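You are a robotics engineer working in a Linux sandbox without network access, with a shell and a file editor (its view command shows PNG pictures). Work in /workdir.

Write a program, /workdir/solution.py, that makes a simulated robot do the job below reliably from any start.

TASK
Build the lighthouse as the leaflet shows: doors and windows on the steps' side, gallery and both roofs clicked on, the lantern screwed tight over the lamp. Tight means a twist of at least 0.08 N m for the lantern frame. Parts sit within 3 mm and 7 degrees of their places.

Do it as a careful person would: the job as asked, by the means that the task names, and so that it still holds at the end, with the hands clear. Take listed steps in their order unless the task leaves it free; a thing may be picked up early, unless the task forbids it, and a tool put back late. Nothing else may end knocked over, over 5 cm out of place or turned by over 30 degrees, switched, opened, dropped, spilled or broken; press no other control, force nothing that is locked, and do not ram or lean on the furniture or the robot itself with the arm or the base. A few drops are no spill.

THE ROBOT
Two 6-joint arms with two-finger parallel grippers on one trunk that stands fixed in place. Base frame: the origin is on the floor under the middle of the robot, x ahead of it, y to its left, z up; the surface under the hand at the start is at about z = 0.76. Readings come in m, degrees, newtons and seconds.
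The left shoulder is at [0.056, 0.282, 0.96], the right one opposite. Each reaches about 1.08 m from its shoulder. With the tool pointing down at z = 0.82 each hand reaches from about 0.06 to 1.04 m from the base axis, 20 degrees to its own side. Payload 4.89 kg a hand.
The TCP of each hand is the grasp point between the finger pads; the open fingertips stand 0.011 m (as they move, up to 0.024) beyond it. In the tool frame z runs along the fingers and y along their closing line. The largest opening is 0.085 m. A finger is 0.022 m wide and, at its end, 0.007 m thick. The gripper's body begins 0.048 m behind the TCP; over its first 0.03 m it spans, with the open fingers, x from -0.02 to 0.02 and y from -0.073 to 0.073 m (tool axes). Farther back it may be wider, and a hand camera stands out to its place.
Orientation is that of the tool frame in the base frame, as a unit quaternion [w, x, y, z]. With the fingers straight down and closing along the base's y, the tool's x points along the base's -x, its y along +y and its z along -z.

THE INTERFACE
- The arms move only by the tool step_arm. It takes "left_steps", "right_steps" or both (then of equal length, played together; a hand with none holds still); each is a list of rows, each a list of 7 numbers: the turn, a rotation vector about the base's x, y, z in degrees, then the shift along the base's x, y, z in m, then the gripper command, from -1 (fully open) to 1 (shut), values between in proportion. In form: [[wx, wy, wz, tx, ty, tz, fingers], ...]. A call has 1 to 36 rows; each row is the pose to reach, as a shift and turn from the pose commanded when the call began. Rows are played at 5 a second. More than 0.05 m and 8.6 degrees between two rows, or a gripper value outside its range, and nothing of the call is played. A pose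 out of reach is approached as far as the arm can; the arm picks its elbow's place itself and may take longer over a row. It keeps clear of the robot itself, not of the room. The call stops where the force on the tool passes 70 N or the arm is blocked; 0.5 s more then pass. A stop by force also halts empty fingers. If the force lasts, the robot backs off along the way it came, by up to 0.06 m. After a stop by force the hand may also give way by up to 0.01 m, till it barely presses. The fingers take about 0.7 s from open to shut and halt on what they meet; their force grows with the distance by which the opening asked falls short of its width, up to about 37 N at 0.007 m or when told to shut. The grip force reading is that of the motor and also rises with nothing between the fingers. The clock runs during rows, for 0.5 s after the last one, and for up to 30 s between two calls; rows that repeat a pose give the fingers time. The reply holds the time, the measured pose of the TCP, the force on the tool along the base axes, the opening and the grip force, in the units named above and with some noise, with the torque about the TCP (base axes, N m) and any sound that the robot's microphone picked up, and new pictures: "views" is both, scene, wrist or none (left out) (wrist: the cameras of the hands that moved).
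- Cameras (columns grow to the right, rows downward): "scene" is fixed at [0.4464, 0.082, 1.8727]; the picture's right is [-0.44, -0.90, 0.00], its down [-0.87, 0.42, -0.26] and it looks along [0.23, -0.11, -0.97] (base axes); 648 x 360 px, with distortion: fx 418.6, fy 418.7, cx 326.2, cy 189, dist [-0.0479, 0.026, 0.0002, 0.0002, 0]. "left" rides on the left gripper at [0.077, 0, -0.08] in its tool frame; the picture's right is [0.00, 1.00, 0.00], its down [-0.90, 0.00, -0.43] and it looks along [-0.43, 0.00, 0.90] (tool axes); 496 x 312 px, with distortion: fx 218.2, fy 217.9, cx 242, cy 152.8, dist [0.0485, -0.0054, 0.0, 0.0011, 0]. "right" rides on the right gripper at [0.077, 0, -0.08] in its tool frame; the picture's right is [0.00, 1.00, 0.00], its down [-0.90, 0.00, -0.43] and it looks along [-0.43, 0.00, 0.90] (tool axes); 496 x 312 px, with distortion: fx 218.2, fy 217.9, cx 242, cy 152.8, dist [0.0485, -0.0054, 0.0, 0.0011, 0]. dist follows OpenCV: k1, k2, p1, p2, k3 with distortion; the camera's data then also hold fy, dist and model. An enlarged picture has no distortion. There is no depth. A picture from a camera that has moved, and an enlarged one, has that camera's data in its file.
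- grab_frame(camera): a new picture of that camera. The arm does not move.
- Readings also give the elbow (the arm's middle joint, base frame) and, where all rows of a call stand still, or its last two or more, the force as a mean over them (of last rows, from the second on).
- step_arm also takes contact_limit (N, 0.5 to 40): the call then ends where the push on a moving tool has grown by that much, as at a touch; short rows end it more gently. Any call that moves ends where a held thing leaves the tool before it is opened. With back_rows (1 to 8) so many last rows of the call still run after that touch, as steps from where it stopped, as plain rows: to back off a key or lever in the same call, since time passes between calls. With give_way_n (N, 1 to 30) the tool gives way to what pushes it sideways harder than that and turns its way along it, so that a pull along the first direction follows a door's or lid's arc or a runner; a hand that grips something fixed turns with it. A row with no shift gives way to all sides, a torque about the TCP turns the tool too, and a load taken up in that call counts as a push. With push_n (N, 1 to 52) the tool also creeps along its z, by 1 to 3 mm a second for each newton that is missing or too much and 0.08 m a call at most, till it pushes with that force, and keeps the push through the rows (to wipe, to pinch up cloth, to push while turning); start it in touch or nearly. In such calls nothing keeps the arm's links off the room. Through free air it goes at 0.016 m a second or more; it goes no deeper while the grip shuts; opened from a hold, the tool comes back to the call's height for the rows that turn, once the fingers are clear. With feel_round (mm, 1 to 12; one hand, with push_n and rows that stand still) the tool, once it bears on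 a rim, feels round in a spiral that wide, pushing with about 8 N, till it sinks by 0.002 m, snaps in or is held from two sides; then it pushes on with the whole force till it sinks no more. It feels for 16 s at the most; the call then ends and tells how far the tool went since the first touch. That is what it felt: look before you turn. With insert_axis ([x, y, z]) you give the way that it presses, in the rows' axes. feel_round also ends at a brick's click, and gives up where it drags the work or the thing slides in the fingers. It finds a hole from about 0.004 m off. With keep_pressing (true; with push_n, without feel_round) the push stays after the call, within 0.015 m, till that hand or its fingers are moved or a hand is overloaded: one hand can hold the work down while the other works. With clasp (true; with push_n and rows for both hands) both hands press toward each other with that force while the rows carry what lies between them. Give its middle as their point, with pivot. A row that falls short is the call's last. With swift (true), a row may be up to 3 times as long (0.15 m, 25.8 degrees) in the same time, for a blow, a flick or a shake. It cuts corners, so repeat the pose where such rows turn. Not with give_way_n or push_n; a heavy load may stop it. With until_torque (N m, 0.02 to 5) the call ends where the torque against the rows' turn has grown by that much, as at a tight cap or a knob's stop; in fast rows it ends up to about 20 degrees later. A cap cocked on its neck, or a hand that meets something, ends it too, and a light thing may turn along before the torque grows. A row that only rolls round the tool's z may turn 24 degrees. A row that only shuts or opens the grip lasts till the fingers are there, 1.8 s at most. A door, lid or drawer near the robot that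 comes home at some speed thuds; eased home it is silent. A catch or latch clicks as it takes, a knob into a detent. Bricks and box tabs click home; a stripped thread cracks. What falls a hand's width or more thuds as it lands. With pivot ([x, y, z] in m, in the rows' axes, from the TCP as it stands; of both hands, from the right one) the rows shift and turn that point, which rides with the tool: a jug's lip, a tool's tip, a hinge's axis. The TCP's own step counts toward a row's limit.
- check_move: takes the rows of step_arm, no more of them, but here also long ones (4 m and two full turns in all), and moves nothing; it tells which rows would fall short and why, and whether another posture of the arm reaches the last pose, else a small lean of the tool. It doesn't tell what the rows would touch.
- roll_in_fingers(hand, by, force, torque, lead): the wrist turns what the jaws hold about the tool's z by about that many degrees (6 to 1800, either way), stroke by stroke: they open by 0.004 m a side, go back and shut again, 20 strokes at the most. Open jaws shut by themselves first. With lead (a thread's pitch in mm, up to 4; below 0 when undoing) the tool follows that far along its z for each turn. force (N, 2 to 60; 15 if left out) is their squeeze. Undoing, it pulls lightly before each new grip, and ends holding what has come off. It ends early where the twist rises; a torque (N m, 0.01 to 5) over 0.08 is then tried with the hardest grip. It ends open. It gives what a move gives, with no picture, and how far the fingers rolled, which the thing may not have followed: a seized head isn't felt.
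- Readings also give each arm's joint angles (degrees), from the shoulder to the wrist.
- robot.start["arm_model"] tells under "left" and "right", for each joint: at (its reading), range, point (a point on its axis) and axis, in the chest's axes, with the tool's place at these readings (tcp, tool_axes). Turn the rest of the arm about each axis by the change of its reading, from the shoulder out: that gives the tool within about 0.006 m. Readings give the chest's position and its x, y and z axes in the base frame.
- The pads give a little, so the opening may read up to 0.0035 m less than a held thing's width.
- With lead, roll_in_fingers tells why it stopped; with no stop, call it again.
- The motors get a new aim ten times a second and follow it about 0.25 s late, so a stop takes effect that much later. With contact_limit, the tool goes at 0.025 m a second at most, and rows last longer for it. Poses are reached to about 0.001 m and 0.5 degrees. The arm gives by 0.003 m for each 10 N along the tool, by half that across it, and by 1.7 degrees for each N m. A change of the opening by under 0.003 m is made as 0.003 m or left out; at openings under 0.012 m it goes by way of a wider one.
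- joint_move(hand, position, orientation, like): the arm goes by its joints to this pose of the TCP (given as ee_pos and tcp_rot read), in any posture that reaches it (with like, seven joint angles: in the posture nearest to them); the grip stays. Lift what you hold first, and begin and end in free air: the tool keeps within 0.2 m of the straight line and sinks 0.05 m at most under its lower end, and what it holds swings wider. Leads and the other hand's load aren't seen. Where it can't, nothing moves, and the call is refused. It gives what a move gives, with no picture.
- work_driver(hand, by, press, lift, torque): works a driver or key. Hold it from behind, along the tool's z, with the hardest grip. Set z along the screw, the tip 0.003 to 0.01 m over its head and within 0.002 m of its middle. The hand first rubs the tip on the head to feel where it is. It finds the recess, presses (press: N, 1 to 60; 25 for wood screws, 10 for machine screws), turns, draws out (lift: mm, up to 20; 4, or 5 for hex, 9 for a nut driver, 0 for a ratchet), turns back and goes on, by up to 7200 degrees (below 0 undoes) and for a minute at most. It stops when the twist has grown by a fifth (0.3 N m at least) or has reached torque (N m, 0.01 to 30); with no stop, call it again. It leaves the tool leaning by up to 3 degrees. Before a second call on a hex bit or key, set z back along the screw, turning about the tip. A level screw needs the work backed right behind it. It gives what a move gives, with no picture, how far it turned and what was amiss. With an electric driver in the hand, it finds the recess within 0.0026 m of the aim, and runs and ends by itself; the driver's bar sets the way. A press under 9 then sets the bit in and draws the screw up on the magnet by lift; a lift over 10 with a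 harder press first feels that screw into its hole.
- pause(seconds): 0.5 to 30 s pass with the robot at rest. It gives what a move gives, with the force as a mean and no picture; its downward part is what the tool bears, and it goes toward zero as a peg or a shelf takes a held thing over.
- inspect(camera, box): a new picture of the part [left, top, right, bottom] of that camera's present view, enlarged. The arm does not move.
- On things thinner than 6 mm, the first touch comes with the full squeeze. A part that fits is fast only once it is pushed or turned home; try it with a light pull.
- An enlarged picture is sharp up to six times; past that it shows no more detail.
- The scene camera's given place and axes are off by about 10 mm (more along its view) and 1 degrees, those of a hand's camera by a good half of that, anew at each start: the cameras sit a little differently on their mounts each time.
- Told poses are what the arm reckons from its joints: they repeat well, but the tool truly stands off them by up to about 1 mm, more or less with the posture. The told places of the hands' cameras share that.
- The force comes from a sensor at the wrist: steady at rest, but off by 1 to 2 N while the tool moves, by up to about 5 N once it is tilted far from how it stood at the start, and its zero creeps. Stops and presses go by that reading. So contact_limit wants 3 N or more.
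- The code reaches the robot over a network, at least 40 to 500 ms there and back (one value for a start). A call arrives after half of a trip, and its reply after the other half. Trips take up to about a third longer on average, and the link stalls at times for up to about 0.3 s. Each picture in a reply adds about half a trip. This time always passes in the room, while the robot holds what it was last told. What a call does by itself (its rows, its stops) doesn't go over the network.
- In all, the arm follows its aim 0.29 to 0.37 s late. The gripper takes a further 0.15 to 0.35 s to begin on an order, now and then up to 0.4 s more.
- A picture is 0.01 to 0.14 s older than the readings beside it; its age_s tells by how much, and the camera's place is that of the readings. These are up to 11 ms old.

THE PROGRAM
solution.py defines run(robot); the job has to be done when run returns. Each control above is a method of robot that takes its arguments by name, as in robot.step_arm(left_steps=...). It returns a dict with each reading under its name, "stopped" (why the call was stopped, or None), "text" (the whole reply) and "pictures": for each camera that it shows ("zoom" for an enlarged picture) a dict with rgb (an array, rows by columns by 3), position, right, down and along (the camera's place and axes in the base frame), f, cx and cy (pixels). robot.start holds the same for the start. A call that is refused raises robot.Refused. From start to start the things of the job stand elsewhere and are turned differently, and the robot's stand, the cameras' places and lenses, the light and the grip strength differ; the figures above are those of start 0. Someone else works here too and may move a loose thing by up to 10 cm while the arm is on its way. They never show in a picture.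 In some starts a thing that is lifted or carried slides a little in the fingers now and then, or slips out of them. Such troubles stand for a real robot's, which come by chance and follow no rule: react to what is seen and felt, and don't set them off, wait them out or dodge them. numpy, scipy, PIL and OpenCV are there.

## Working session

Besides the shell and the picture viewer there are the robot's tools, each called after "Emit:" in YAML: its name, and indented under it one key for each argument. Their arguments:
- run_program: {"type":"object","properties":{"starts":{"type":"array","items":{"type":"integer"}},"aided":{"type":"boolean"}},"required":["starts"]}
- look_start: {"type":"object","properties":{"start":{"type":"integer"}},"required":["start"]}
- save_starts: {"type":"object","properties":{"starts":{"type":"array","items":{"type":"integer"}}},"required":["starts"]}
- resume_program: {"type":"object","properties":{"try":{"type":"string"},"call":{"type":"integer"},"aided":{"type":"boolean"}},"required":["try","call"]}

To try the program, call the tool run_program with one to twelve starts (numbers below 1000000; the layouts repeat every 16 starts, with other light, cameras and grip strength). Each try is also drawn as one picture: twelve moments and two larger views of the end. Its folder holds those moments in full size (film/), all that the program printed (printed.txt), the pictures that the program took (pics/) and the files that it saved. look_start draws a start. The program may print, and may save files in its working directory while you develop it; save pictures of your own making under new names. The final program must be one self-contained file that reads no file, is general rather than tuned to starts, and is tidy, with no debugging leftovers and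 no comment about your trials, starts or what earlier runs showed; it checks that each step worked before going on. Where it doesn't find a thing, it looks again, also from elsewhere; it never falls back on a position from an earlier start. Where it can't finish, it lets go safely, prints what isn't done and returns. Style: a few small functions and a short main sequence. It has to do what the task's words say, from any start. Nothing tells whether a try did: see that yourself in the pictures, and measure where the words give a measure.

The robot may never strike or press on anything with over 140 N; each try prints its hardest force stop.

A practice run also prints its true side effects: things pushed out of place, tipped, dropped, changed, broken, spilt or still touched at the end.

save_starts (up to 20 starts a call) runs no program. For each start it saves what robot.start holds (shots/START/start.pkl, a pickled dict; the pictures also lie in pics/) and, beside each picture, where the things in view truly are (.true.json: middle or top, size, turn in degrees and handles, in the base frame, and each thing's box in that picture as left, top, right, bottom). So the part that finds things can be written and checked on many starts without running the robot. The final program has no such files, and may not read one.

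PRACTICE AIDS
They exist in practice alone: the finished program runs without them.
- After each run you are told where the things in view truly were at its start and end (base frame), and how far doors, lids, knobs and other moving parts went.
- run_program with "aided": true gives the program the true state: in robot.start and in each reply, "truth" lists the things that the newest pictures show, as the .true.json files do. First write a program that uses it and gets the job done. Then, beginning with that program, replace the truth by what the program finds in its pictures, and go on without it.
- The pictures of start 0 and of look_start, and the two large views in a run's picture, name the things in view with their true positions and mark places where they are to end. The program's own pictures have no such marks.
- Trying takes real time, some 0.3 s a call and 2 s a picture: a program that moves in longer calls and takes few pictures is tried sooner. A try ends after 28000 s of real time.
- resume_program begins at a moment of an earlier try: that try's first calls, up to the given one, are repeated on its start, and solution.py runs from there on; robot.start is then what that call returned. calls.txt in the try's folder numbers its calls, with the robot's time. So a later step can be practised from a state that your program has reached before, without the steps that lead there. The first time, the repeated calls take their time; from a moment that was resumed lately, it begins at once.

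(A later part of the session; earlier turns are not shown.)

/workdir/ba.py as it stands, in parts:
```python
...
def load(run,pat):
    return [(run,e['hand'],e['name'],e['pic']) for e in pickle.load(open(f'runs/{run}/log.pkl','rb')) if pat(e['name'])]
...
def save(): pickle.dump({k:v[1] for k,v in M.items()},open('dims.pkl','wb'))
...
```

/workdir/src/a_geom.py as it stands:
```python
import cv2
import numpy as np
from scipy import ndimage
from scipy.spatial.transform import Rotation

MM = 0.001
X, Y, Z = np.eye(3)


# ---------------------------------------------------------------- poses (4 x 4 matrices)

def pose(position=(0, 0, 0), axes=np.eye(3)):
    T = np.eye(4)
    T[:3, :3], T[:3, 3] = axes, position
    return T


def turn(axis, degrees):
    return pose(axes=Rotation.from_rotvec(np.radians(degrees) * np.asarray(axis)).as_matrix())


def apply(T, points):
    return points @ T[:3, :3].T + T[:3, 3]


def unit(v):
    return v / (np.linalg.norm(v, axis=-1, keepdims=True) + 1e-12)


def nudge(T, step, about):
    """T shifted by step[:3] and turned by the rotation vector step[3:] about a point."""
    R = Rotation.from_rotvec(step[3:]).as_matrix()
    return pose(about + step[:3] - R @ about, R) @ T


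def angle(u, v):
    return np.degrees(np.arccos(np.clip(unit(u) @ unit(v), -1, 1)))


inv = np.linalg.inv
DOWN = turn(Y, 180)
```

View /workdir/start0/pics/000_scene.png

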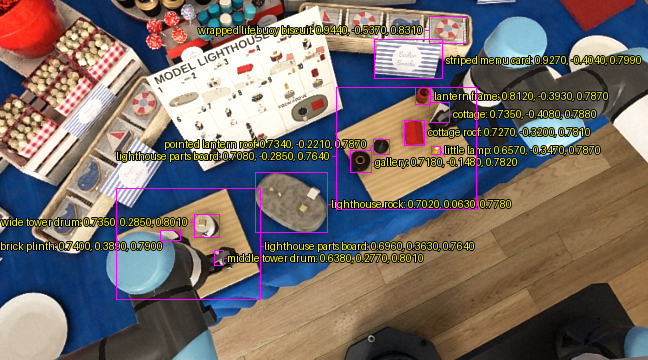

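```bash
cd /workdir; ls v runs/*; python3 - <<'E'
import json
t=json.load(open('shots/0/pics/000_scene.true.json'))
print(t.keys())
for x in t['things']: print(x)
E
```

```text
runs/002_start0:
calls.txt
film
film.png
leaf.png
leaf0.png
leaf1.png
leaf2.png
leaf3.png
leaf4.png
leaf5.png
leaf6.png
leaf7.png
leaf8.png
pics
printed.txt
solution.py

runs/003_start0:
brick_plinth0.png
brick_plinth1.png
calls.txt
cottage0.png
cottage1.png
cottage_roof0.png
cottage_roof1.png
film
film.png
gallery0.png
gallery1.png
lantern_frame0.png
lantern_frame1.png
leafA.png
leafB.png
leafC.png
little_lamp0.png
little_lamp1.png
log.pkl
middle_tower_drum0.png
middle_tower_drum1.png
narrow_tower_drum0.png
narrow_tower_drum1.png
pics
pointed_lantern_roof0.png
pointed_lantern_roof1.png
printed.txt
rock0.png
rock1.png
rock2.png
solution.py
wide_tower_drum0.png
wide_tower_drum1.png

runs/005_start0:
calls.txt
film
film.png
left_brick_plinth_0.png
left_brick_plinth_1.png
left_brick_plinth_2.png
left_finger-1.png
left_finger1.png
left_middle_tower_drum_0.png
left_middle_tower_drum_1.png
left_middle_tower_drum_2.png
left_narrow_tower_drum_0.png
left_narrow_tower_drum_1.png
left_narrow_tower_drum_2.png
left_rock_0.png
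left_rock_1.png
left_rock_2.png
left_rock_3.png
left_rock_4.png
left_rock_5.png
left_rock_6.png
left_rock_7.png
left_rock_8.png
left_wide.png
left_wide_tower_drum_0.png
left_wide_tower_drum_1.png
left_wide_tower_drum_2.png
log.pkl
pics
printed.txt
right_cottage_0.png
right_cottage_1.png
right_cottage_2.png
right_cottage_roof_0.png
right_cottage_roof_1.png
right_cottage_roof_2.png
right_finger-1.png
right_finger1.png
right_gallery_0.png
right_gallery_1.png
right_gallery_2.png
right_lantern_frame_0.png
right_lantern_frame_1.png
right_lantern_frame_2.png
right_little_lamp_0.png
right_little_lamp_1.png
right_little_lamp_2.png
right_pointed_lantern_roof_0.png
right_pointed_lantern_roof_1.png
right_pointed_lantern_roof_2.png
right_rock_0.png
right_rock_1.png
right_rock_2.png
right_rock_3.png
right_rock_4.png
right_rock_5.png
right_rock_6.png
right_rock_7.png
right_rock_8.png
right_wide.png
solution.py

runs/005_start16:
calls.txt
film
film.png
left_brick_plinth_0.png
left_brick_plinth_1.png
left_brick_plinth_2.png
left_finger-1.png
left_finger1.png
left_middle_tower_drum_0.png
left_middle_tower_drum_1.png
left_middle_tower_drum_2.png
left_narrow_tower_drum_0.png
left_narrow_tower_drum_1.png
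left_narrow_tower_drum_2.png
left_rock_0.png
left_rock_1.png
left_rock_2.png
left_rock_3.png
left_rock_4.png
left_rock_5.png
left_rock_6.png
left_rock_7.png
left_rock_8.png
left_wide.png
left_wide_tower_drum_0.png
left_wide_tower_drum_1.png
left_wide_tower_drum_2.png
log.pkl
pics
printed.txt
right_cottage_0.png
right_cottage_1.png
right_cottage_2.png
right_cottage_roof_0.png
right_cottage_roof_1.png
right_cottage_roof_2.png
right_finger-1.png
right_finger1.png
right_gallery_0.png
right_gallery_1.png
right_gallery_2.png
right_lantern_frame_0.png
right_lantern_frame_1.png
right_lantern_frame_2.png
right_little_lamp_0.png
right_little_lamp_1.png
right_little_lamp_2.png
right_pointed_lantern_roof_0.png
right_pointed_lantern_roof_1.png
right_pointed_lantern_roof_2.png
right_rock_0.png
right_rock_1.png
right_rock_2.png
right_rock_3.png
right_rock_4.png
right_rock_5.png
right_rock_6.png
right_rock_7.png
right_rock_8.png
right_wide.png
solution.py

runs/006_start0:
brick_plinth_own.png
brick_plinth_side.png
brick_plinth_under.png
calls.txt
cottage_own.png
cottage_roof_own.png
cottage_roof_side.png
cottage_roof_under.png
cottage_side.png
cottage_under.png
film
film.png
gallery_own.png
gallery_side.png
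gallery_under.png
grip0.png
grip1.png
lantern_frame_own.png
lantern_frame_side.png
lantern_frame_under.png
little_lamp_own.png
little_lamp_side.png
little_lamp_under.png
log.pkl
narrow_tower_drum_own.png
narrow_tower_drum_side.png
narrow_tower_drum_under.png
pics
pointed_lantern_roof_own.png
pointed_lantern_roof_side.png
pointed_lantern_roof_under.png
printed.txt
solution.py
tips0.png
tips1.png
tips2.png
tips3.png
wide_tower_drum_own.png
wide_tower_drum_side.png
wide_tower_drum_under.png

v:
a.png
b.png
c.png
leaf.png
scenes0.png
scenes1.png
dict_keys(['time_s', 'things'])
{'name': 'lighthouse rock', 'centre': [0.702, 0.063, 0.778], 'size': [0.2, 0.128, 0.036], 'yaw': 33.0, 'tilt': 0, 'foot_top_z': [0.76, 0.796], 'box': [255, 172, 327, 232]}
{'name': 'brick plinth', 'centre': [0.74, 0.389, 0.79], 'size': [0.056, 0.056, 0.042], 'yaw': -65.0, 'tilt': 0, 'foot_top_z': [0.769, 0.811], 'box': [160, 230, 180, 240]}
{'name': 'wide tower drum', 'centre': [0.735, 0.285, 0.801], 'size': [0.053, 0.053, 0.064], 'yaw': -121.0, 'tilt': 0, 'foot_top_z': [0.769, 0.833], 'box': [194, 214, 219, 237]}
{'name': 'middle tower drum', 'centre': [0.638, 0.277, 0.801], 'size': [0.046, 0.046, 0.064], 'yaw': -159.0, 'tilt': 0, 'foot_top_z': [0.769, 0.833], 'box': [214, 250, 223, 265]}
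{'name': 'narrow tower drum', 'centre': [0.648, 0.496, 0.8], 'size': [0.04, 0.04, 0.062], 'yaw': -102.0, 'tilt': 0, 'foot_top_z': [0.769, 0.831]}
{'name': 'little lamp', 'centre': [0.657, -0.347, 0.787], 'size': [0.016, 0.016, 0.037], 'yaw': 44.0, 'tilt': 0, 'foot_top_z': [0.769, 0.806], 'box': [431, 146, 440, 154]}
{'name': 'cottage', 'centre': [0.735, -0.408, 0.788], 'size': [0.056, 0.04, 0.038], 'yaw': 125.0, 'tilt': 0, 'foot_top_z': [0.769, 0.807], 'box': [429, 102, 449, 122]}
{'name': 'gallery', 'centre': [0.718, -0.148, 0.782], 'size': [0.055, 0.055, 0.026], 'yaw': 119.0, 'tilt': 0, 'foot_top_z': [0.769, 0.795], 'box': [350, 150, 371, 172]}
{'name': 'lantern frame', 'centre': [0.812, -0.393, 0.787], 'size': [0.033, 0.031, 0.036], 'yaw': -173.0, 'tilt': 0, 'foot_top_z': [0.769, 0.805], 'box': [415, 87, 430, 104]}
{'name': 'pointed lantern roof', 'centre': [0.734, -0.221, 0.787], 'size': [0.041, 0.041, 0.036], 'yaw': 16.0, 'tilt': 0, 'foot_top_z': [0.769, 0.805], 'box': [373, 139, 389, 154]}
{'name': 'cottage roof', 'centre': [0.727, -0.32, 0.781], 'size': [0.062, 0.048, 0.025], 'yaw': 157.0, 'tilt': 0, 'foot_top_z': [0.769, 0.794], 'box': [404, 120, 424, 145]}
{'name': 'lighthouse parts board', 'centre': [0.708, -0.285, 0.764], 'size': [0.31, 0.24, 0.009], 'yaw': -88.0, 'tilt': 0, 'foot_top_z': [0.76, 0.769], 'box': [336, 87, 476, 209]}
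{'name': 'lighthouse parts board', 'centre': [0.696, 0.363, 0.764], 'size': [0.31, 0.24, 0.009], 'yaw': -91.0, 'tilt': 0, 'foot_top_z': [0.76, 0.769], 'box': [116, 188, 260, 299]}
{'name': 'striped menu card', 'centre': [0.927, -0.404, 0.799], 'size': [0.175, 0.1, 0.001], 'yaw': -121.0, 'tilt': 51, 'foot_top_z': [0.76, 0.838], 'box': [374, 39, 442, 78]}
{'name': 'wrapped lifebuoy biscuit', 'centre': [0.944, -0.537, 0.831], 'size': [0.104, 0.08, 0.018], 'yaw': -119.0, 'tilt': 0, 'foot_top_z': [0.822, 0.84], 'box': [429, 16, 467, 43]}
```

```bash
cd /workdir; python3 - <<'E'
import pickle,numpy as np
L=pickle.load(open('runs/005_start0/log.pkl','rb'))
for e in L[2:4]:
    p=e['pic']; print({k:(v if k!='rgb' else v.shape) for k,v in p.items()}, e['p'],e['q'])
s=pickle.load(open('shots/0/start.pkl','rb'))
for c,p in s['pictures'].items(): print(c,{k:(v if k!='rgb' else v.shape) for k,v in p.items()})
E
head -30 runs/006_start0/printed.txt; tail -30 runs/006_start0/printed.txt; head -20 runs/006_start0/calls.txt
```

```text
{'position': array([0.7603, 0.014 , 0.9886]), 'right': array([-0.6412, -0.7674,  0.0038]), 'down': array([-0.691 ,  0.5794,  0.4322]), 'along': array([-0.3339,  0.2745, -0.9017]), 'f': 465.2, 'cx': 250.4, 'cy': 200.4, 'age_s': 0.034, 'rgb': (312, 496, 3)} [0.7017, 0.0629, 0.9081] [0.001, 0.94, -0.341, -0.001]
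{'position': array([ 0.6464, -0.0851,  0.9364]), 'right': array([-0.9384,  0.3456, -0.0027]), 'down': array([0.2188, 0.6003, 0.7693]), 'along': array([ 0.2676,  0.7213, -0.6389]), 'f': 465.2, 'cx': 250.4, 'cy': 200.4, 'age_s': 0.028, 'rgb': (312, 496, 3)} [0.6826, 0.012, 0.8957] [0.178, -0.558, 0.801, 0.122]
scene {'position': array([0.4464, 0.082 , 1.8727]), 'right': array([-0.4371, -0.8994,  0.    ]), 'down': array([-0.8685,  0.4221, -0.2597]), 'along': array([ 0.2336, -0.1135, -0.9657]), 'f': 418.6, 'cx': 326.2, 'cy': 189.0, 'fy': 418.7, 'dist': array([-0.0479,  0.026 ,  0.0002,  0.0002,  0.    ]), 'model': 'radial', 'age_s': 0.049, 'rgb': (360, 648, 3)}
right {'position': array([ 0.5555, -0.3083,  1.1318]), 'right': array([-8.e-04,  1.e+00, -1.e-04]), 'down': array([9.034e-01, 7.000e-04, 4.289e-01]), 'along': array([ 4.289e-01,  2.000e-04, -9.034e-01]), 'f': 218.2, 'cx': 242.0, 'cy': 152.8, 'fy': 217.9, 'dist': array([ 0.0485, -0.0054,  0.    ,  0.0011,  0.    ]), 'model': 'radial', 'age_s': 0.02, 'rgb': (312, 496, 3)}
left {'position': array([0.4981, 0.2723, 1.1353]), 'right': array([-5.e-04,  1.e+00, -3.e-04]), 'down': array([9.030e-01, 6.000e-04, 4.297e-01]), 'along': array([ 0.4297, -0.    , -0.903 ]), 'f': 218.2, 'cx': 242.0, 'cy': 152.8, 'fy': 217.9, 'dist': array([ 0.0485, -0.0054,  0.    ,  0.0011,  0.    ]), 'model': 'radial', 'age_s': 0.049, 'rgb': (312, 496, 3)}
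left [0.6  0.2  1.03] [0.6001, 0.2001, 1.03] [-16.6, 22.3, 0.0, 99.5, 49.0, 17.5, -73.2] None [-0.5, 2.5, -2.1] 0.085
right [ 0.6 -0.1  1. ] [0.6, -0.0997, 1.0] [18.3, 19.2, 0.0, 88.5, 107.7, 90.0, 18.3] None [0.2, -0.4, 0.3] 0.085
right [ 0.58 -0.    0.98] [0.5798, -0.0004, 0.9796] [27.3, 25.4, 0.0, 82.8, 108.1, 90.0, 27.3] None [-0.2, -0.6, 0.1] 0.085
right [ 0.58 -0.    0.98] [0.5797, 0.0, 0.9801] [27.3, 25.4, 0.0, 82.6, 107.9, 89.9, -62.6] None [0.0, 0.1, 0.2] 0.085
right [ 0.58 -0.    0.98] [0.5807, -0.0004, 0.9805] [27.4, 25.4, 0.0, 82.7, 108.3, 90.3, -62.9] None [-0.1, 0.0, 0.4] 0.0425
right [ 0.58 -0.    0.98] [0.5799, 0.0002, 0.9792] [27.4, 25.4, 0.0, 82.7, 108.1, 90.0, -62.5] None [0.1, 0.2, 0.3] 0.0
right [ 0.6 -0.1  1. ] [0.6001, -0.0994, 1.0008] [18.3, 19.0, 0.0, 88.8, 108.3, 89.9, 18.2] None [-0.3, 0.4, 0.2] 0.0846
left [0.6  0.12 1.03] [0.5999, 0.1199, 1.0301] [-8.1, 20.7, 0.0, 103.7, 66.0, 9.3, -59.0] None [-0.6, 1.8, -2.7] 0.085
right [ 0.718 -0.148  0.896] [0.7181, -0.1478, 0.8954] [11.7, 35.4, 0.0, 80.0, 115.2, 90.2, 11.9] None [0.1, -0.3, 0.6] 0.0846
right [ 0.718 -0.148  0.796] [0.7183, -0.1478, 0.7966] [11.6, 42.3, 0.0, 84.5, 126.8, 89.8, 11.3] None [0.1, -0.2, 1.0] 0.0729
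right [ 0.718 -0.148  0.796] [0.7176, -0.1487, 0.7965] [11.7, 42.3, 0.0, 84.7, 127.0, 90.4, 11.8] None [0.0, -0.1, 1.0] 0.0542
right [ 0.718 -0.148  0.796] [0.7182, -0.1477, 0.7964] [11.6, 42.3, 0.0, 84.9, 127.5, 89.9, 11.7] None [-0.4, -0.5, 2.5] 0.0542
right [ 0.718 -0.148  0.896] [0.7182, -0.1478, 0.8954] [11.5, 35.4, 0.0, 80.1, 115.2, 89.7, 11.6] None [-0.1, -0.1, -0.4] 0.0542
right [ 0.6  -0.1   1.03] [0.5996, -0.1002, 1.0297] [18.4, 18.2, 0.0, 85.3, 103.2, 90.3, 18.1] None [-0.1, 0.0, 0.1] 0.0542
right [ 0.6  -0.    1.03] [0.6003, 0.0001, 1.0299] [4.7, 36.8, 0.0, 107.8, 189.4, 7.0, 45.2] None [-2.3, 2.2, -2.5] 0.0542
right [ 0.6  -0.05  1.03] [0.6, -0.0496, 1.0306] [11.8, 15.7, 0.0, 95.3, 117.5, 60.7, -76.7] None [-0.5, 1.6, -0.6] 0.0542
right [ 0.6  -0.1   1.03] [0.5996, -0.1005, 1.0291] [18.5, 17.9, 0.0, 85.9, 104.2, 90.4, 18.7] None [0.0, 0.0, 0.1] 0.0542
right [ 0.718 -0.148  0.896] [0.7186, -0.1479, 0.8966] [11.6, 35.4, 0.0, 79.8, 115.0, 89.9, 11.3] None [-0.4, 0.1, 0.0] 0.0542
right [ 0.718  -0.148   0.7965] [0.7178, -0.1481, 0.7964] [11.5, 42.2, 0.0, 84.9, 127.3, 89.8, 11.7] None [-0.1, -0.1, 0.6] 0.0542
right [ 0.718 -0.148  0.796] [0.7177, -0.148, 0.7964] [11.7, 42.4, 0.0, 84.5, 126.7, 90.2, 11.9] None [-0.3, -0.6, 0.6] 0.0725
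right [ 0.718 -0.148  0.896] [0.7178, -0.1476, 0.8955] [11.6, 35.3, 0.0, 80.3, 115.6, 89.8, 11.3] None [0.2, 0.1, -0.1] 0.0725
right [ 0.734 -0.221  0.891] [0.7343, -0.2212, 0.8912] [5.4, 34.4, 0.0, 82.5, 117.0, 89.9, 5.5] None [0.3, 0.5, 0.4] 0.085
right [ 0.734 -0.221  0.791] [0.734, -0.221, 0.7905] [5.5, 41.8, 0.0, 86.8, 128.7, 90.2, 5.6] None [-0.1, -0.4, 0.8] 0.0725
right [ 0.734 -0.221  0.791] [0.734, -0.2211, 0.7914] [5.4, 41.8, 0.0, 86.5, 128.1, 89.9, 5.6] None [0.4, -0.5, 0.4] 0.041
right [ 0.734 -0.221  0.791] [0.7341, -0.2211, 0.7913] [5.5, 41.7, 0.0, 86.9, 128.8, 90.1, 5.1] None [0.6, -0.7, 2.8] 0.041
right [ 0.734 -0.221  0.891] [0.7342, -0.2207, 0.8906] [5.4, 34.5, 0.0, 82.4, 116.8, 89.9, 5.6] None [-0.3, -0.4, -0.2] 0.041
right [ 0.6  -0.1   1.03] [0.5994, -0.1004, 1.0303] [18.3, 18.1, 0.0, 85.5, 103.5, 89.8, 18.4] None [0.8, 0.0, -0.2] 0.041
right [ 0.6  -0.    1.03] [0.6007, -0.0001, 1.0301] [4.7, 36.3, 0.0, 108.2, 187.3, 7.1, 42.8] None [-2.0, 2.7, -2.1] 0.041
right [ 0.6  -0.05  1.03] [0.6002, -0.0503, 1.0294] [11.8, 15.7, 0.0, 95.5, 117.9, 60.8, -76.5] None [-1.0, 1.9, 0.0] 0.041
right [ 0.6  -0.1   1.03] [0.5994, -0.0995, 1.0302] [18.4, 18.1, 0.0, 85.5, 103.6, 90.0, 18.6] None [0.6, 0.7, 0.9] 0.041
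left [0.74  0.389 0.9  ] [0.7398, 0.3887, 0.8992] [-8.7, 31.2, 0.0, 86.4, 117.5, 90.0, 16.5] None [0.0, 0.6, -0.9] 0.0566
left [0.74   0.389  0.8005] [0.7402, 0.389, 0.8011] [-8.7, 38.6, 0.0, 90.8, 129.3, 90.0, 16.5] None [0.4, 0.3, -0.3] 0.0566
left [0.74  0.389 0.8  ] [0.74, 0.3891, 0.7996] [-8.7, 38.7, 0.0, 90.8, 129.5, 90.0, 16.0] None [-0.1, 1.0, 0.0] 0.0725
left [0.74  0.389 0.9  ] [0.7396, 0.3889, 0.9001] [-8.8, 31.0, 0.0, 86.8, 118.1, 89.7, 16.4] None [-0.2, 0.1, -0.7] 0.0725
left [0.735 0.285 0.915] [0.7349, 0.2854, 0.9147] [0.1, 31.3, 0.0, 83.9, 115.1, 90.2, -30.8] None [-0.3, 0.6, -0.3] 0.085
left [0.735 0.285 0.815] [0.7349, 0.2847, 0.815] [0.1, 38.1, 0.0, 89.2, 127.6, 90.0, -30.8] None [0.1, 0.9, 0.0] 0.0725
left [0.735 0.285 0.815] [0.7354, 0.2849, 0.8159] [0.0, 38.2, 0.0, 88.9, 127.1, 89.8, -31.1] None [0.0, -0.6, 1.7] 0.0495
left [0.735 0.285 0.815] [0.7353, 0.2849, 0.8159] [0.0, 38.2, 0.0, 88.9, 127.1, 89.8, -31.1] None [0.4, -0.5, 1.6] 0.0495
left [0.735 0.285 0.915] [0.7347, 0.2852, 0.9137] [0.2, 31.3, 0.0, 84.0, 115.2, 90.3, -30.5] None [0.2, 0.5, -1.0] 0.0495
left [0.6  0.1  1.03] [0.5998, 0.0998, 1.0301] [18.3, 18.1, 0.0, 85.5, 103.6, 89.9, 17.9] None [0.2, 1.3, -1.3] 0.0495
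left [0.6  0.   1.03] [0.6005, 0.0005, 1.029] [4.7, 36.3, 0.0, 108.2, 186.9, 6.9, 42.9] None [-0.4, 2.3, -3.5] 0.0491
left [0.6  0.05 1.03] [0.5992, 0.0498, 1.0308] [11.8, 15.6, 0.0, 95.3, 117.2, 60.7, 103.5] None [-0.3, 0.9, -2.0] 0.0491
left [0.6  0.1  1.03] [0.6008, 0.0997, 1.0302] [18.2, 18.2, 0.0, 85.2, 103.4, 89.8, 18.3] None [-0.1, 0.4, -1.0] 0.0491
left [0.735 0.285 0.915] [0.7344, 0.2854, 0.9145] [0.1, 31.1, 0.0, 84.2, 115.4, 90.1, -30.9] None [-0.2, 0.4, -0.8] 0.0491
left [0.735  0.285  0.8155] [0.7345, 0.2844, 0.8159] [0.1, 38.0, 0.0, 89.2, 127.5, 89.9, -30.9] None [0.3, 0.8, -0.2] 0.0491
left [0.735 0.285 0.815] [0.7354, 0.2852, 0.8152] [0.1, 38.3, 0.0, 88.7, 126.9, 90.1, -30.9] None [0.0, 0.6, -0.7] 0.0729
left [0.735 0.285 0.915] [0.735, 0.2853, 0.9143] [0.1, 31.2, 0.0, 84.0, 115.3, 90.1, -30.9] None [-0.2, 0.9, -0.6] 0.0729
left [0.648 0.496 0.915] [0.6482, 0.4959, 0.9155] [-20.5, 19.5, 0.0, 101.8, 121.4, 89.7, -20.6] None [0.2, -0.2, -0.2] 0.0846
left [0.648 0.496 0.815] [0.6482, 0.4959, 0.8145] [-20.4, 28.3, 0.0, 106.8, 134.9, 90.1, -20.5] None [0.0, 0.7, 0.4] 0.0729
left [0.648 0.496 0.815] [0.6481, 0.496, 0.8157] [-20.3, 28.1, 0.0, 107.0, 135.3, 90.4, -20.3] None [0.0, 0.5, -0.6] 0.0355
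left [0.648 0.496 0.815] [0.6481, 0.4963, 0.8158] [-20.5, 28.1, 0.0, 107.0, 135.3, 89.9, -20.6] None [-0.1, 1.8, 2.2] 0.0355
left [0.648 0.496 0.915] [0.6474, 0.4954, 0.9137] [-20.5, 19.6, 0.0, 101.7, 121.1, 89.7, -20.6] None [0.6, 0.2, -1.2] 0.0355
left [0.6  0.1  1.03] [0.5997, 0.1002, 1.0296] [18.3, 18.0, 0.0, 85.7, 103.8, 90.0, 18.3] None [-0.3, 0.2, -0.4] 0.0355
left [0.6  0.   1.03] [0.6008, 0.0, 1.0307] [4.7, 35.7, 0.0, 108.3, 184.1, 6.8, 40.6] None [0.4, 2.5, -2.2] 0.0355
left [0.6  0.05 1.03] [0.5995, 0.0498, 1.0297] [11.9, 15.6, 0.0, 95.6, 118.0, 61.1, 103.6] None [-0.1, 0.7, -1.0] 0.0355
left [0.6  0.1  1.03] [0.6003, 0.1002, 1.0298] [18.3, 18.3, 0.0, 85.2, 103.3, 90.0, 18.6] None [0.0, 0.3, -0.3] 0.0355
left [0.648 0.496 0.915] [0.6477, 0.4965, 0.9152] [-20.5, 19.5, 0.0, 101.6, 121.1, 90.0, -20.7] None [-0.1, 0.5, -0.2] 0.0355
left [0.648  0.496  0.8155] [0.6484, 0.4951, 0.8161] [-20.3, 28.1, 0.0, 106.7, 134.8, 90.0, -20.6] None [0.5, 0.9, -0.1] 0.0355
left [0.648 0.496 0.815] [0.6478, 0.4963, 0.8144] [-20.3, 28.2, 0.0, 107.2, 135.7, 90.3, -20.1] None [-0.1, 0.8, -0.7] 0.0725
left [0.648 0.496 0.915] [0.648, 0.4963, 0.9149] [-20.6, 19.6, 0.0, 101.6, 121.1, 89.7, -20.8] None [0.1, 0.5, -0.3] 0.0725
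1 3.5 s step_arm
2 5.9 s step_arm
3 8.0 s step_arm
4 8.5 s inspect
5 9.2 s inspect
6 13.4 s step_arm
7 13.8 s inspect
8 14.6 s inspect
9 17.1 s step_arm
10 17.6 s inspect
11 20.2 s step_arm
12 20.7 s inspect
13 24.8 s step_arm
14 26.7 s step_arm
15 28.9 s step_arm
16 31.0 s step_arm
17 33.3 s step_arm
18 35.0 s step_arm
19 37.0 s step_arm
20 37.5 s inspect
```

View /workdir/v/leaf.png

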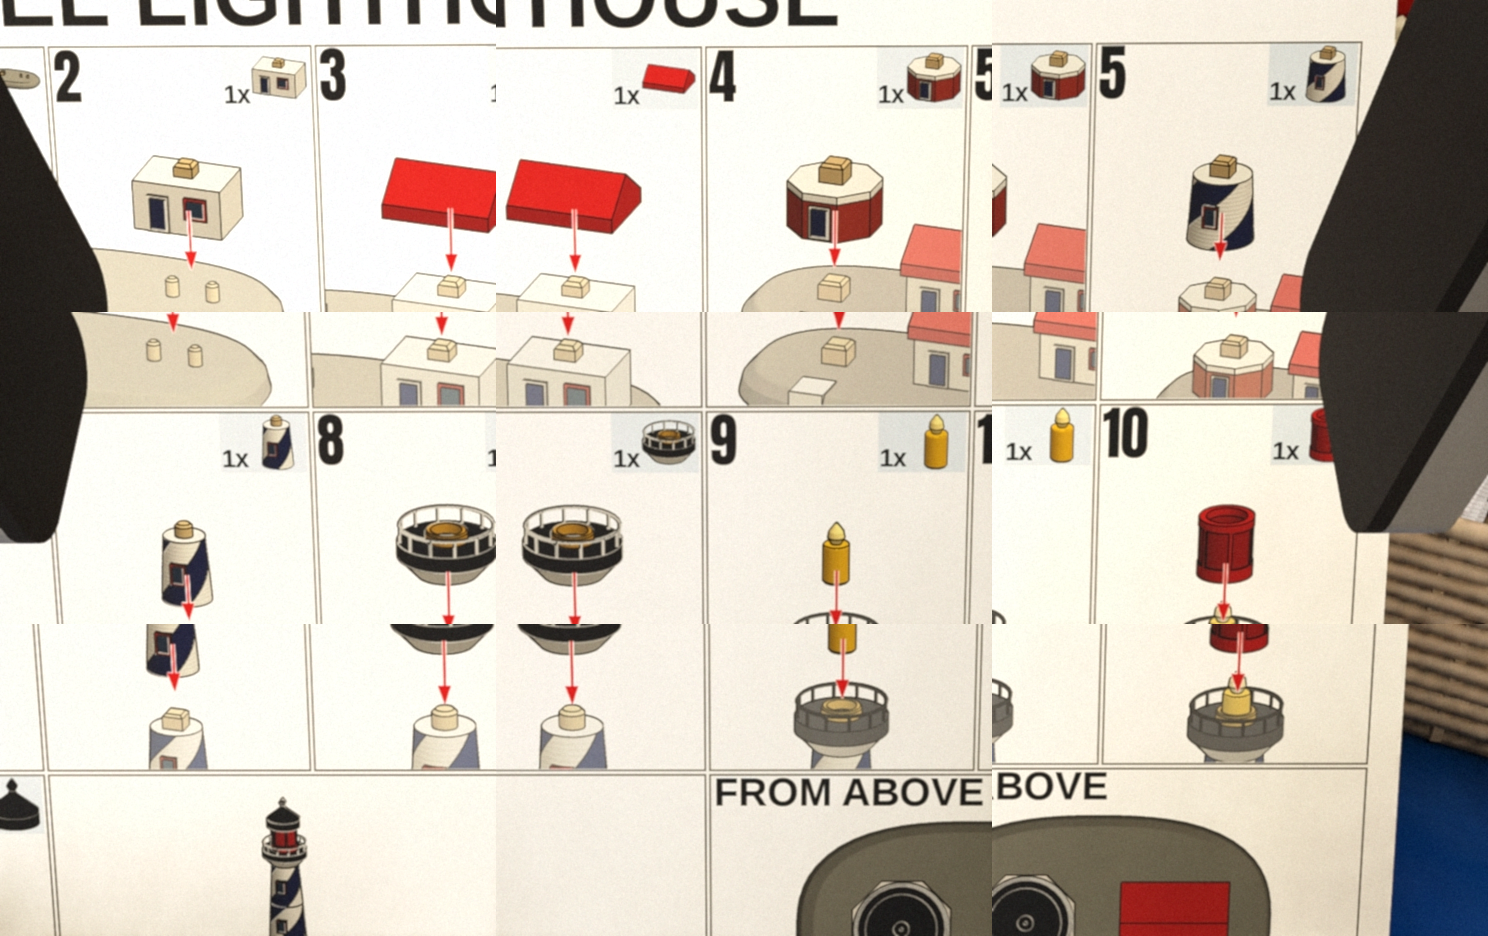

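```bash
cd /workdir; cat > proto.py <<'E'
import pickle
from PIL import Image
np.set_printoptions(precision=2,suppress=True,linewidth=200)
def tip(w): return (np.sqrt(57.15**2-(w/MM/2-5.3)**2)-32.6)*MM
class P:
    def __init__(s,robot): s.robot=robot; s.r=dict(robot.start); s.log=[]; s.g={'left':-1,'right':-1}; s.n=0
    def call(s,name,**kw):
        r=getattr(s.robot,name)(**kw); s.r.update(r); s.n+=1; return r
    def tool(s,h): return pose(s.r[h+'_ee_pos'],Rotation.from_quat(np.roll(s.r[h+'_tcp_rot'],-1)).as_matrix())
    def az(s,T): return np.degrees(np.arctan2(-T[1,0],-T[0,0]))
    def say(s,h,tag):
        r=s.r; extra=[l for l in r['text'].split('\n') if not l.startswith(('left_','right_','t:','chest','truth')) and len(l)<400]
        print(s.n,tag,s.tool(h)[:3,3]/MM,round(s.az(s.tool(h)),1),r[h+'_force'],r[h+'_moment'],r[h+'_gripper_width'],r['stopped'],extra)
    def move(s,h,T,step=0.04,hold=0,say=None,**kw):
        T0=s.tool(h); d=T[:3,3]-T0[:3,3]
        a=s.az(T)-s.az(T0); res=Rotation.from_matrix((T@inv(turn(Z,a)@T0))[:3,:3]).as_rotvec()
        n=int(max(abs(a)/8+np.linalg.norm(res)*57/8,np.linalg.norm(d)/step))+1
        rows=[[*(Rotation.from_rotvec(res*k)*Rotation.from_rotvec(Z*np.radians(a)*k)).as_rotvec(degrees=True),*(d*k),s.g[h]] for k in np.arange(1,n+1)/n]
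        s.call('step_arm',**{h+'_steps':rows+[rows[-1]]*hold},**kw)
        if say: s.say(h,say)
    def still(s,h,n,say=None,**kw):
        s.call('step_arm',**{h+'_steps':[[0]*6+[s.g[h]]]*n},**kw)
        if say: s.say(h,say)
    def grip(s,h,w,say=None): s.g[h]=1-2*w/.085; s.still(h,1,say)
    def zoom(s,h,X,size,name):
        C=s.tool(h)@pose([.077,0,-.08],np.array([[0,1,0],[-.903,0,-.43],[-.43,0,.903]]).T)
        d=apply(inv(C),np.array(X)); u,v=np.array([242,152.8])+218.2*d[:2]/d[2]; w=218.2*size/d[2]
        r=s.call('inspect',camera=h,box=[max(0,int(u-w*1.59)),max(0,int(v-w)),min(496,int(u+w*1.59)),min(312,int(v+w))])
        q=r['pictures']['zoom']; Image.fromarray(q['rgb']).save(name+'.png')
        s.log.append(dict(name=name,hand=h,pic=q,p=s.r[h+'_ee_pos'],q=s.r[h+'_tcp_rot'],w=s.r[h+'_gripper_width'],truth=r.get('truth')))
        pickle.dump(s.log,open('log.pkl','wb'))
        return {t['name']:t for t in r.get('truth') or []}
def run(robot):
    b=P(robot); TR={t['name']:t for t in robot.start['truth']}
    def tp(t): return pose([*t['centre'][:2],t['foot_top_z'][0]])@turn(Z,t['yaw'])
    R=tp(TR['lighthouse rock']); ry=TR['lighthouse rock']['yaw']
    up=lambda d:pose([0,0,d*MM])
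    T=pose([.6,-.2,1.0])@DOWN
    for i in range(6): b.move('right',T,say='corr')
    for i in range(4): b.move('right',up(-5)@b.tool('right'),say='down5')
    for i in range(2): b.call('step_arm',right_steps=[[0,0,0,0,0,-.005,-1]]); b.say('right','pure')
    for i in range(2): b.call('step_arm',right_steps=[[0,0,0,0,0,-.005,-1]],contact_limit=5); b.say('right','pure cl')
    for i in range(2): b.call('step_arm',right_steps=[[0,0,0,.0003,0,0,-1]]); b.say('right','tiny')
    plan=[('cottage','right',40,6,(45,24),180,0,8),('cottage roof','right',62,2,(45,54),180,90,25),('brick plinth','left',56.6,6,(-40,24),180,0,8),
      ('wide tower drum','left',50,25,(-40,54),0,0,8),('middle tower drum','left',43.5,25,(-40,106),0,0,8),('narrow tower drum','left',37,25,(-40,158),0,0,8),
      ('gallery','right',55,7,(-40,210),0,0,25),('little lamp','right',16,15,(-40,226),0,0,4),('lantern frame','right',33,12,(-40,230),0,0,5),('pointed lantern roof','right',41,1.5,(-40,260),0,0,25)]
    wrap=lambda a:(a+180)%360-180
    for name,h,w,z,(x,zz),per,ph,F in plan:
        print('=====',name); k=name.replace(' ','_'); w*=MM
        o='left' if h=='right' else 'right'; sg=1 if o=='left' else -1
        if abs(b.tool(o)[1,3])<.25: b.move(o,pose([.55,.35*sg,1.12])@DOWN)
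        t=TR[name]; b.move(h,pose([*t['centre'][:2],max(b.tool(h)[2,3],.9)])@DOWN); b.move(h,pose([*t['centre'][:2],.9])@DOWN)
        t=b.zoom(h,t['centre'],.045,k+'_0').get(name,t)
        dy=wrap(ry-t['yaw']) if name in [p[0] for p in plan[:6]] else 0
        if name=='cottage roof': dy=(dy+90)%180-90
        a=-dy/2
        if per: a=min((wrap(t['yaw']+ph+i*per) for i in range(360//per)),key=lambda a:max(abs(a),abs(a+dy)))
        G=pose(tp(t)[:3,3]+Z*(z*MM+tip(w)))@turn(Z,a)@DOWN
        b.g[h]=1-2*min(w+.016,.085)/.085
        b.move(h,up(60)@G); b.move(h,G,say='at'); b.grip(h,0,'shut')
        hold=inv(b.tool(h))@tp(t); hold[1,3]=0
        b.move(h,up(70)@G,say='lift'); b.zoom(h,apply(b.tool(h),Z*.015),.04,k+'_1')
        goal=R@pose([x*MM,0,zz*MM])@turn(Z,t['yaw']+dy-ry); H=goal@inv(hold); H=pose(H[:3,3])@turn(Z,a+dy)@DOWN
        over=45 if 'frame' in name else 25
        A=up(over)@H; B=b.tool(h); B[2,3]=max(A[2,3]+.02,.9); b.move(h,B); C=A.copy(); C[2,3]=B[2,3]; b.move(h,C); b.move(h,A); b.move(h,A,say='over')
        b.zoom(h,apply(b.tool(h),Z*.03),.05,k+'_2')
        print('goal',H[:3,3]/MM)
        b.move(h,up(-8)@H,step=.003,contact_limit=4,say='touch')
        b.still(h,8,'push',push_n=F)
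        b.still(h,8,'push',push_n=F)
        b.zoom(h,apply(b.tool(h),Z*.03),.05,k+'_3')
        if 'frame' in name:
            for i in range(3):
                b.call('step_arm',right_steps=[[0,0,-5*(j+1),0,0,0,1] for j in range(8)],push_n=5,until_torque=.12); b.say(h,'turn')
            for i in range(2):
                r=b.call('roll_in_fingers',hand=h,by=900,force=25,torque=.12,lead=2); b.say(h,'roll'); b.zoom(h,apply(b.tool(h),Z*.03),.05,k+f'_r{i}')
        b.grip(h,min(w+.012,.085),'open'); b.move(h,up(50)@b.tool(h)); tt=b.zoom(h,apply(b.tool(h),Z*.07),.05,k+'_4')
        print(tt.get(name),tt.get('lighthouse rock'))
        B=b.tool(h); B[:2,3]=(.6,-.25*sg); b.move(h,B)
E
cat src/a_geom.py proto.py > solution.py; echo ok
```

```text
ok
```

Emit:
run_program:
  starts: [0]
  aided: true

```text
start 0: the program ran to its end; ended at 514 s after 234 calls; force stops 0; side effects: lh dome on the floor; picture: runs/007_start0/film.png
truly, at the start (base frame, m): lighthouse rock middle [0.702, 0.063, 0.778], turned 33.0 degrees; brick plinth middle [0.74, 0.389, 0.79], turned -65.0 degrees; wide tower drum middle [0.735, 0.285, 0.801], turned -121.0 degrees; middle tower drum middle [0.638, 0.277, 0.801], turned -159.0 degrees; narrow tower drum middle [0.648, 0.496, 0.8], turned -102.0 degrees; little lamp middle [0.657, -0.347, 0.787], turned 44.0 degrees; cottage middle [0.735, -0.408, 0.788], turned 125.0 degrees; gallery middle [0.718, -0.148, 0.782], turned 119.0 degrees; lantern frame middle [0.812, -0.393, 0.787], turned -173.0 degrees; pointed lantern roof middle [0.734, -0.221, 0.787], turned 16.0 degrees; cottage roof middle [0.727, -0.32, 0.781], turned 157.0 degrees; lighthouse parts board middle [0.708, -0.285, 0.764], turned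 -88.0 degrees; lighthouse parts board middle [0.696, 0.363, 0.764], turned -91.0 degrees; striped menu card middle [0.927, -0.404, 0.799], turned -121.0 degrees; wrapped lifebuoy biscuit middle [0.944, -0.537, 0.831], turned -119.0 degrees
truly, at the end (base frame, m): lighthouse rock middle [0.702, 0.063, 0.778], turned 33.0 degrees; brick plinth middle [0.667, 0.042, 0.805], turned 29.0 degrees; wide tower drum middle [0.667, 0.042, 0.846], turned 26.0 degrees; middle tower drum middle [0.667, 0.042, 0.898], turned 22.0 degrees; narrow tower drum middle [0.667, 0.042, 0.949], turned 19.0 degrees; little lamp middle [0.667, 0.042, 1.002], turned 20.0 degrees; cottage middle [0.738, 0.089, 0.803], turned 33.0 degrees; gallery middle [0.667, 0.042, 0.983], turned 97.0 degrees; lantern frame middle [0.667, 0.042, 1.008], turned 166.0 degrees; pointed lantern roof middle [0.471, 0.138, 0.013], turned -98.0 degrees; cottage roof middle [0.645, -0.281, 0.781], turned 156.0 degrees; lighthouse parts board middle [0.696, 0.363, 0.764], turned -91.0 degrees; lighthouse parts board middle [0.708, -0.285, 0.764], turned -88.0 degrees; striped menu card middle [0.944, 0.406, 0.802], turned -55.0 degrees
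the twist at the wrist rose to the torque asked for ['fingers rolled: 81.0', 'strokes: 3', 'stopped: the twist at the wrist rose to the torque asked for']
210 open [ 667.6   42.3 1027.3] -26.8 [0.2, 0.6, -0.2] [-0.1, 0.01, 0.02] 0.0456 None ["right joints allow a turn about the tool's z of: [120.0, -220.0]"]
{'name': 'lantern frame', 'centre': [0.667, 0.042, 1.008], 'size': [0.033, 0.031, 0.036], 'yaw': 165.0, 'tilt': 0, 'foot_top_z': [0.99, 1.026]} {'name': 'lighthouse rock', 'centre': [0.702, 0.063, 0.778], 'size': [0.2, 0.128, 0.036], 'yaw': 33.0, 'tilt': 0, 'foot_top_z': [0.76, 0.796]}
===== pointed lantern roof
218 at [ 734.4 -220.6  792.6] 0.2 [0.4, 0.4, -0.1] [-0.04, 0.04, -0.01] 0.0577 None ["right joints allow a turn about the tool's z of: [170.0, -180.0]"]
219 shut [ 734.4 -220.7  792.6] 0.1 [0.6, 0.3, 0.0] [-0.04, 0.05, 0.0] 0.041 None ["right joints allow a turn about the tool's z of: [170.0, -180.0]"]
220 lift [ 734.1 -221.1  862.9] -0.5 [0.0, 0.4, -0.7] [-0.06, -0.01, -0.01] 0.041 None ["right joints allow a turn about the tool's z of: [170.0, -180.0]"]
225 over [ 669.2   40.7 1068.5] 0.6 [-0.1, 0.0, 0.1] [0.0, 0.0, 0.0] 0.041 None ["right joints allow a turn about the tool's z of: [140.0, -200.0]"]
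goal [ 668.85   41.17 1043.6 ]
227 touch [ 668.4   41.6 1049.8] -0.1 [0.0, 0.5, 1.4] [-0.07, -0.02, -0.01] 0.041 stopped in row 9 (right hand): the force on the tool changed by as much as was asked; the commanded pose now lies on the row's line, as far along as the tool got ["right joints allow a turn about the tool's z of: [140.0, -200.0]", "stopped in row 9 (right hand): the force on the tool changed by as much as was asked; the commanded pose now lies on the row's line, as far along as the tool got"]
228 push [ 668.8   41.8 1044.3] -0.0 [-0.1, 0.8, 20.3] [0.15, 0.01, 0.02] 0.0413 None ["right joints allow a turn about the tool's z of: [140.0, -200.0]"]
229 push [ 668.8   41.5 1042.3] -0.1 [0.4, 0.1, 23.9] [0.02, -0.03, 0.0] 0.0413 None ["right joints allow a turn about the tool's z of: [140.0, -200.0]"]
231 open [ 668.5   41.3 1044.2] -0.1 [0.5, 0.4, -0.1] [-0.05, 0.06, -0.01] 0.0526 None ["right joints allow a turn about the tool's z of: [140.0, -200.0]"]
{'name': 'pointed lantern roof', 'centre': [0.669, 0.039, 1.042], 'size': [0.041, 0.041, 0.036], 'yaw': 15.0, 'tilt': 8, 'foot_top_z': [1.02, 1.063]} {'name': 'lighthouse rock', 'centre': [0.702, 0.063, 0.778], 'size': [0.2, 0.128, 0.036], 'yaw': 33.0, 'tilt': 0, 'foot_top_z': [0.76, 0.796]}
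```

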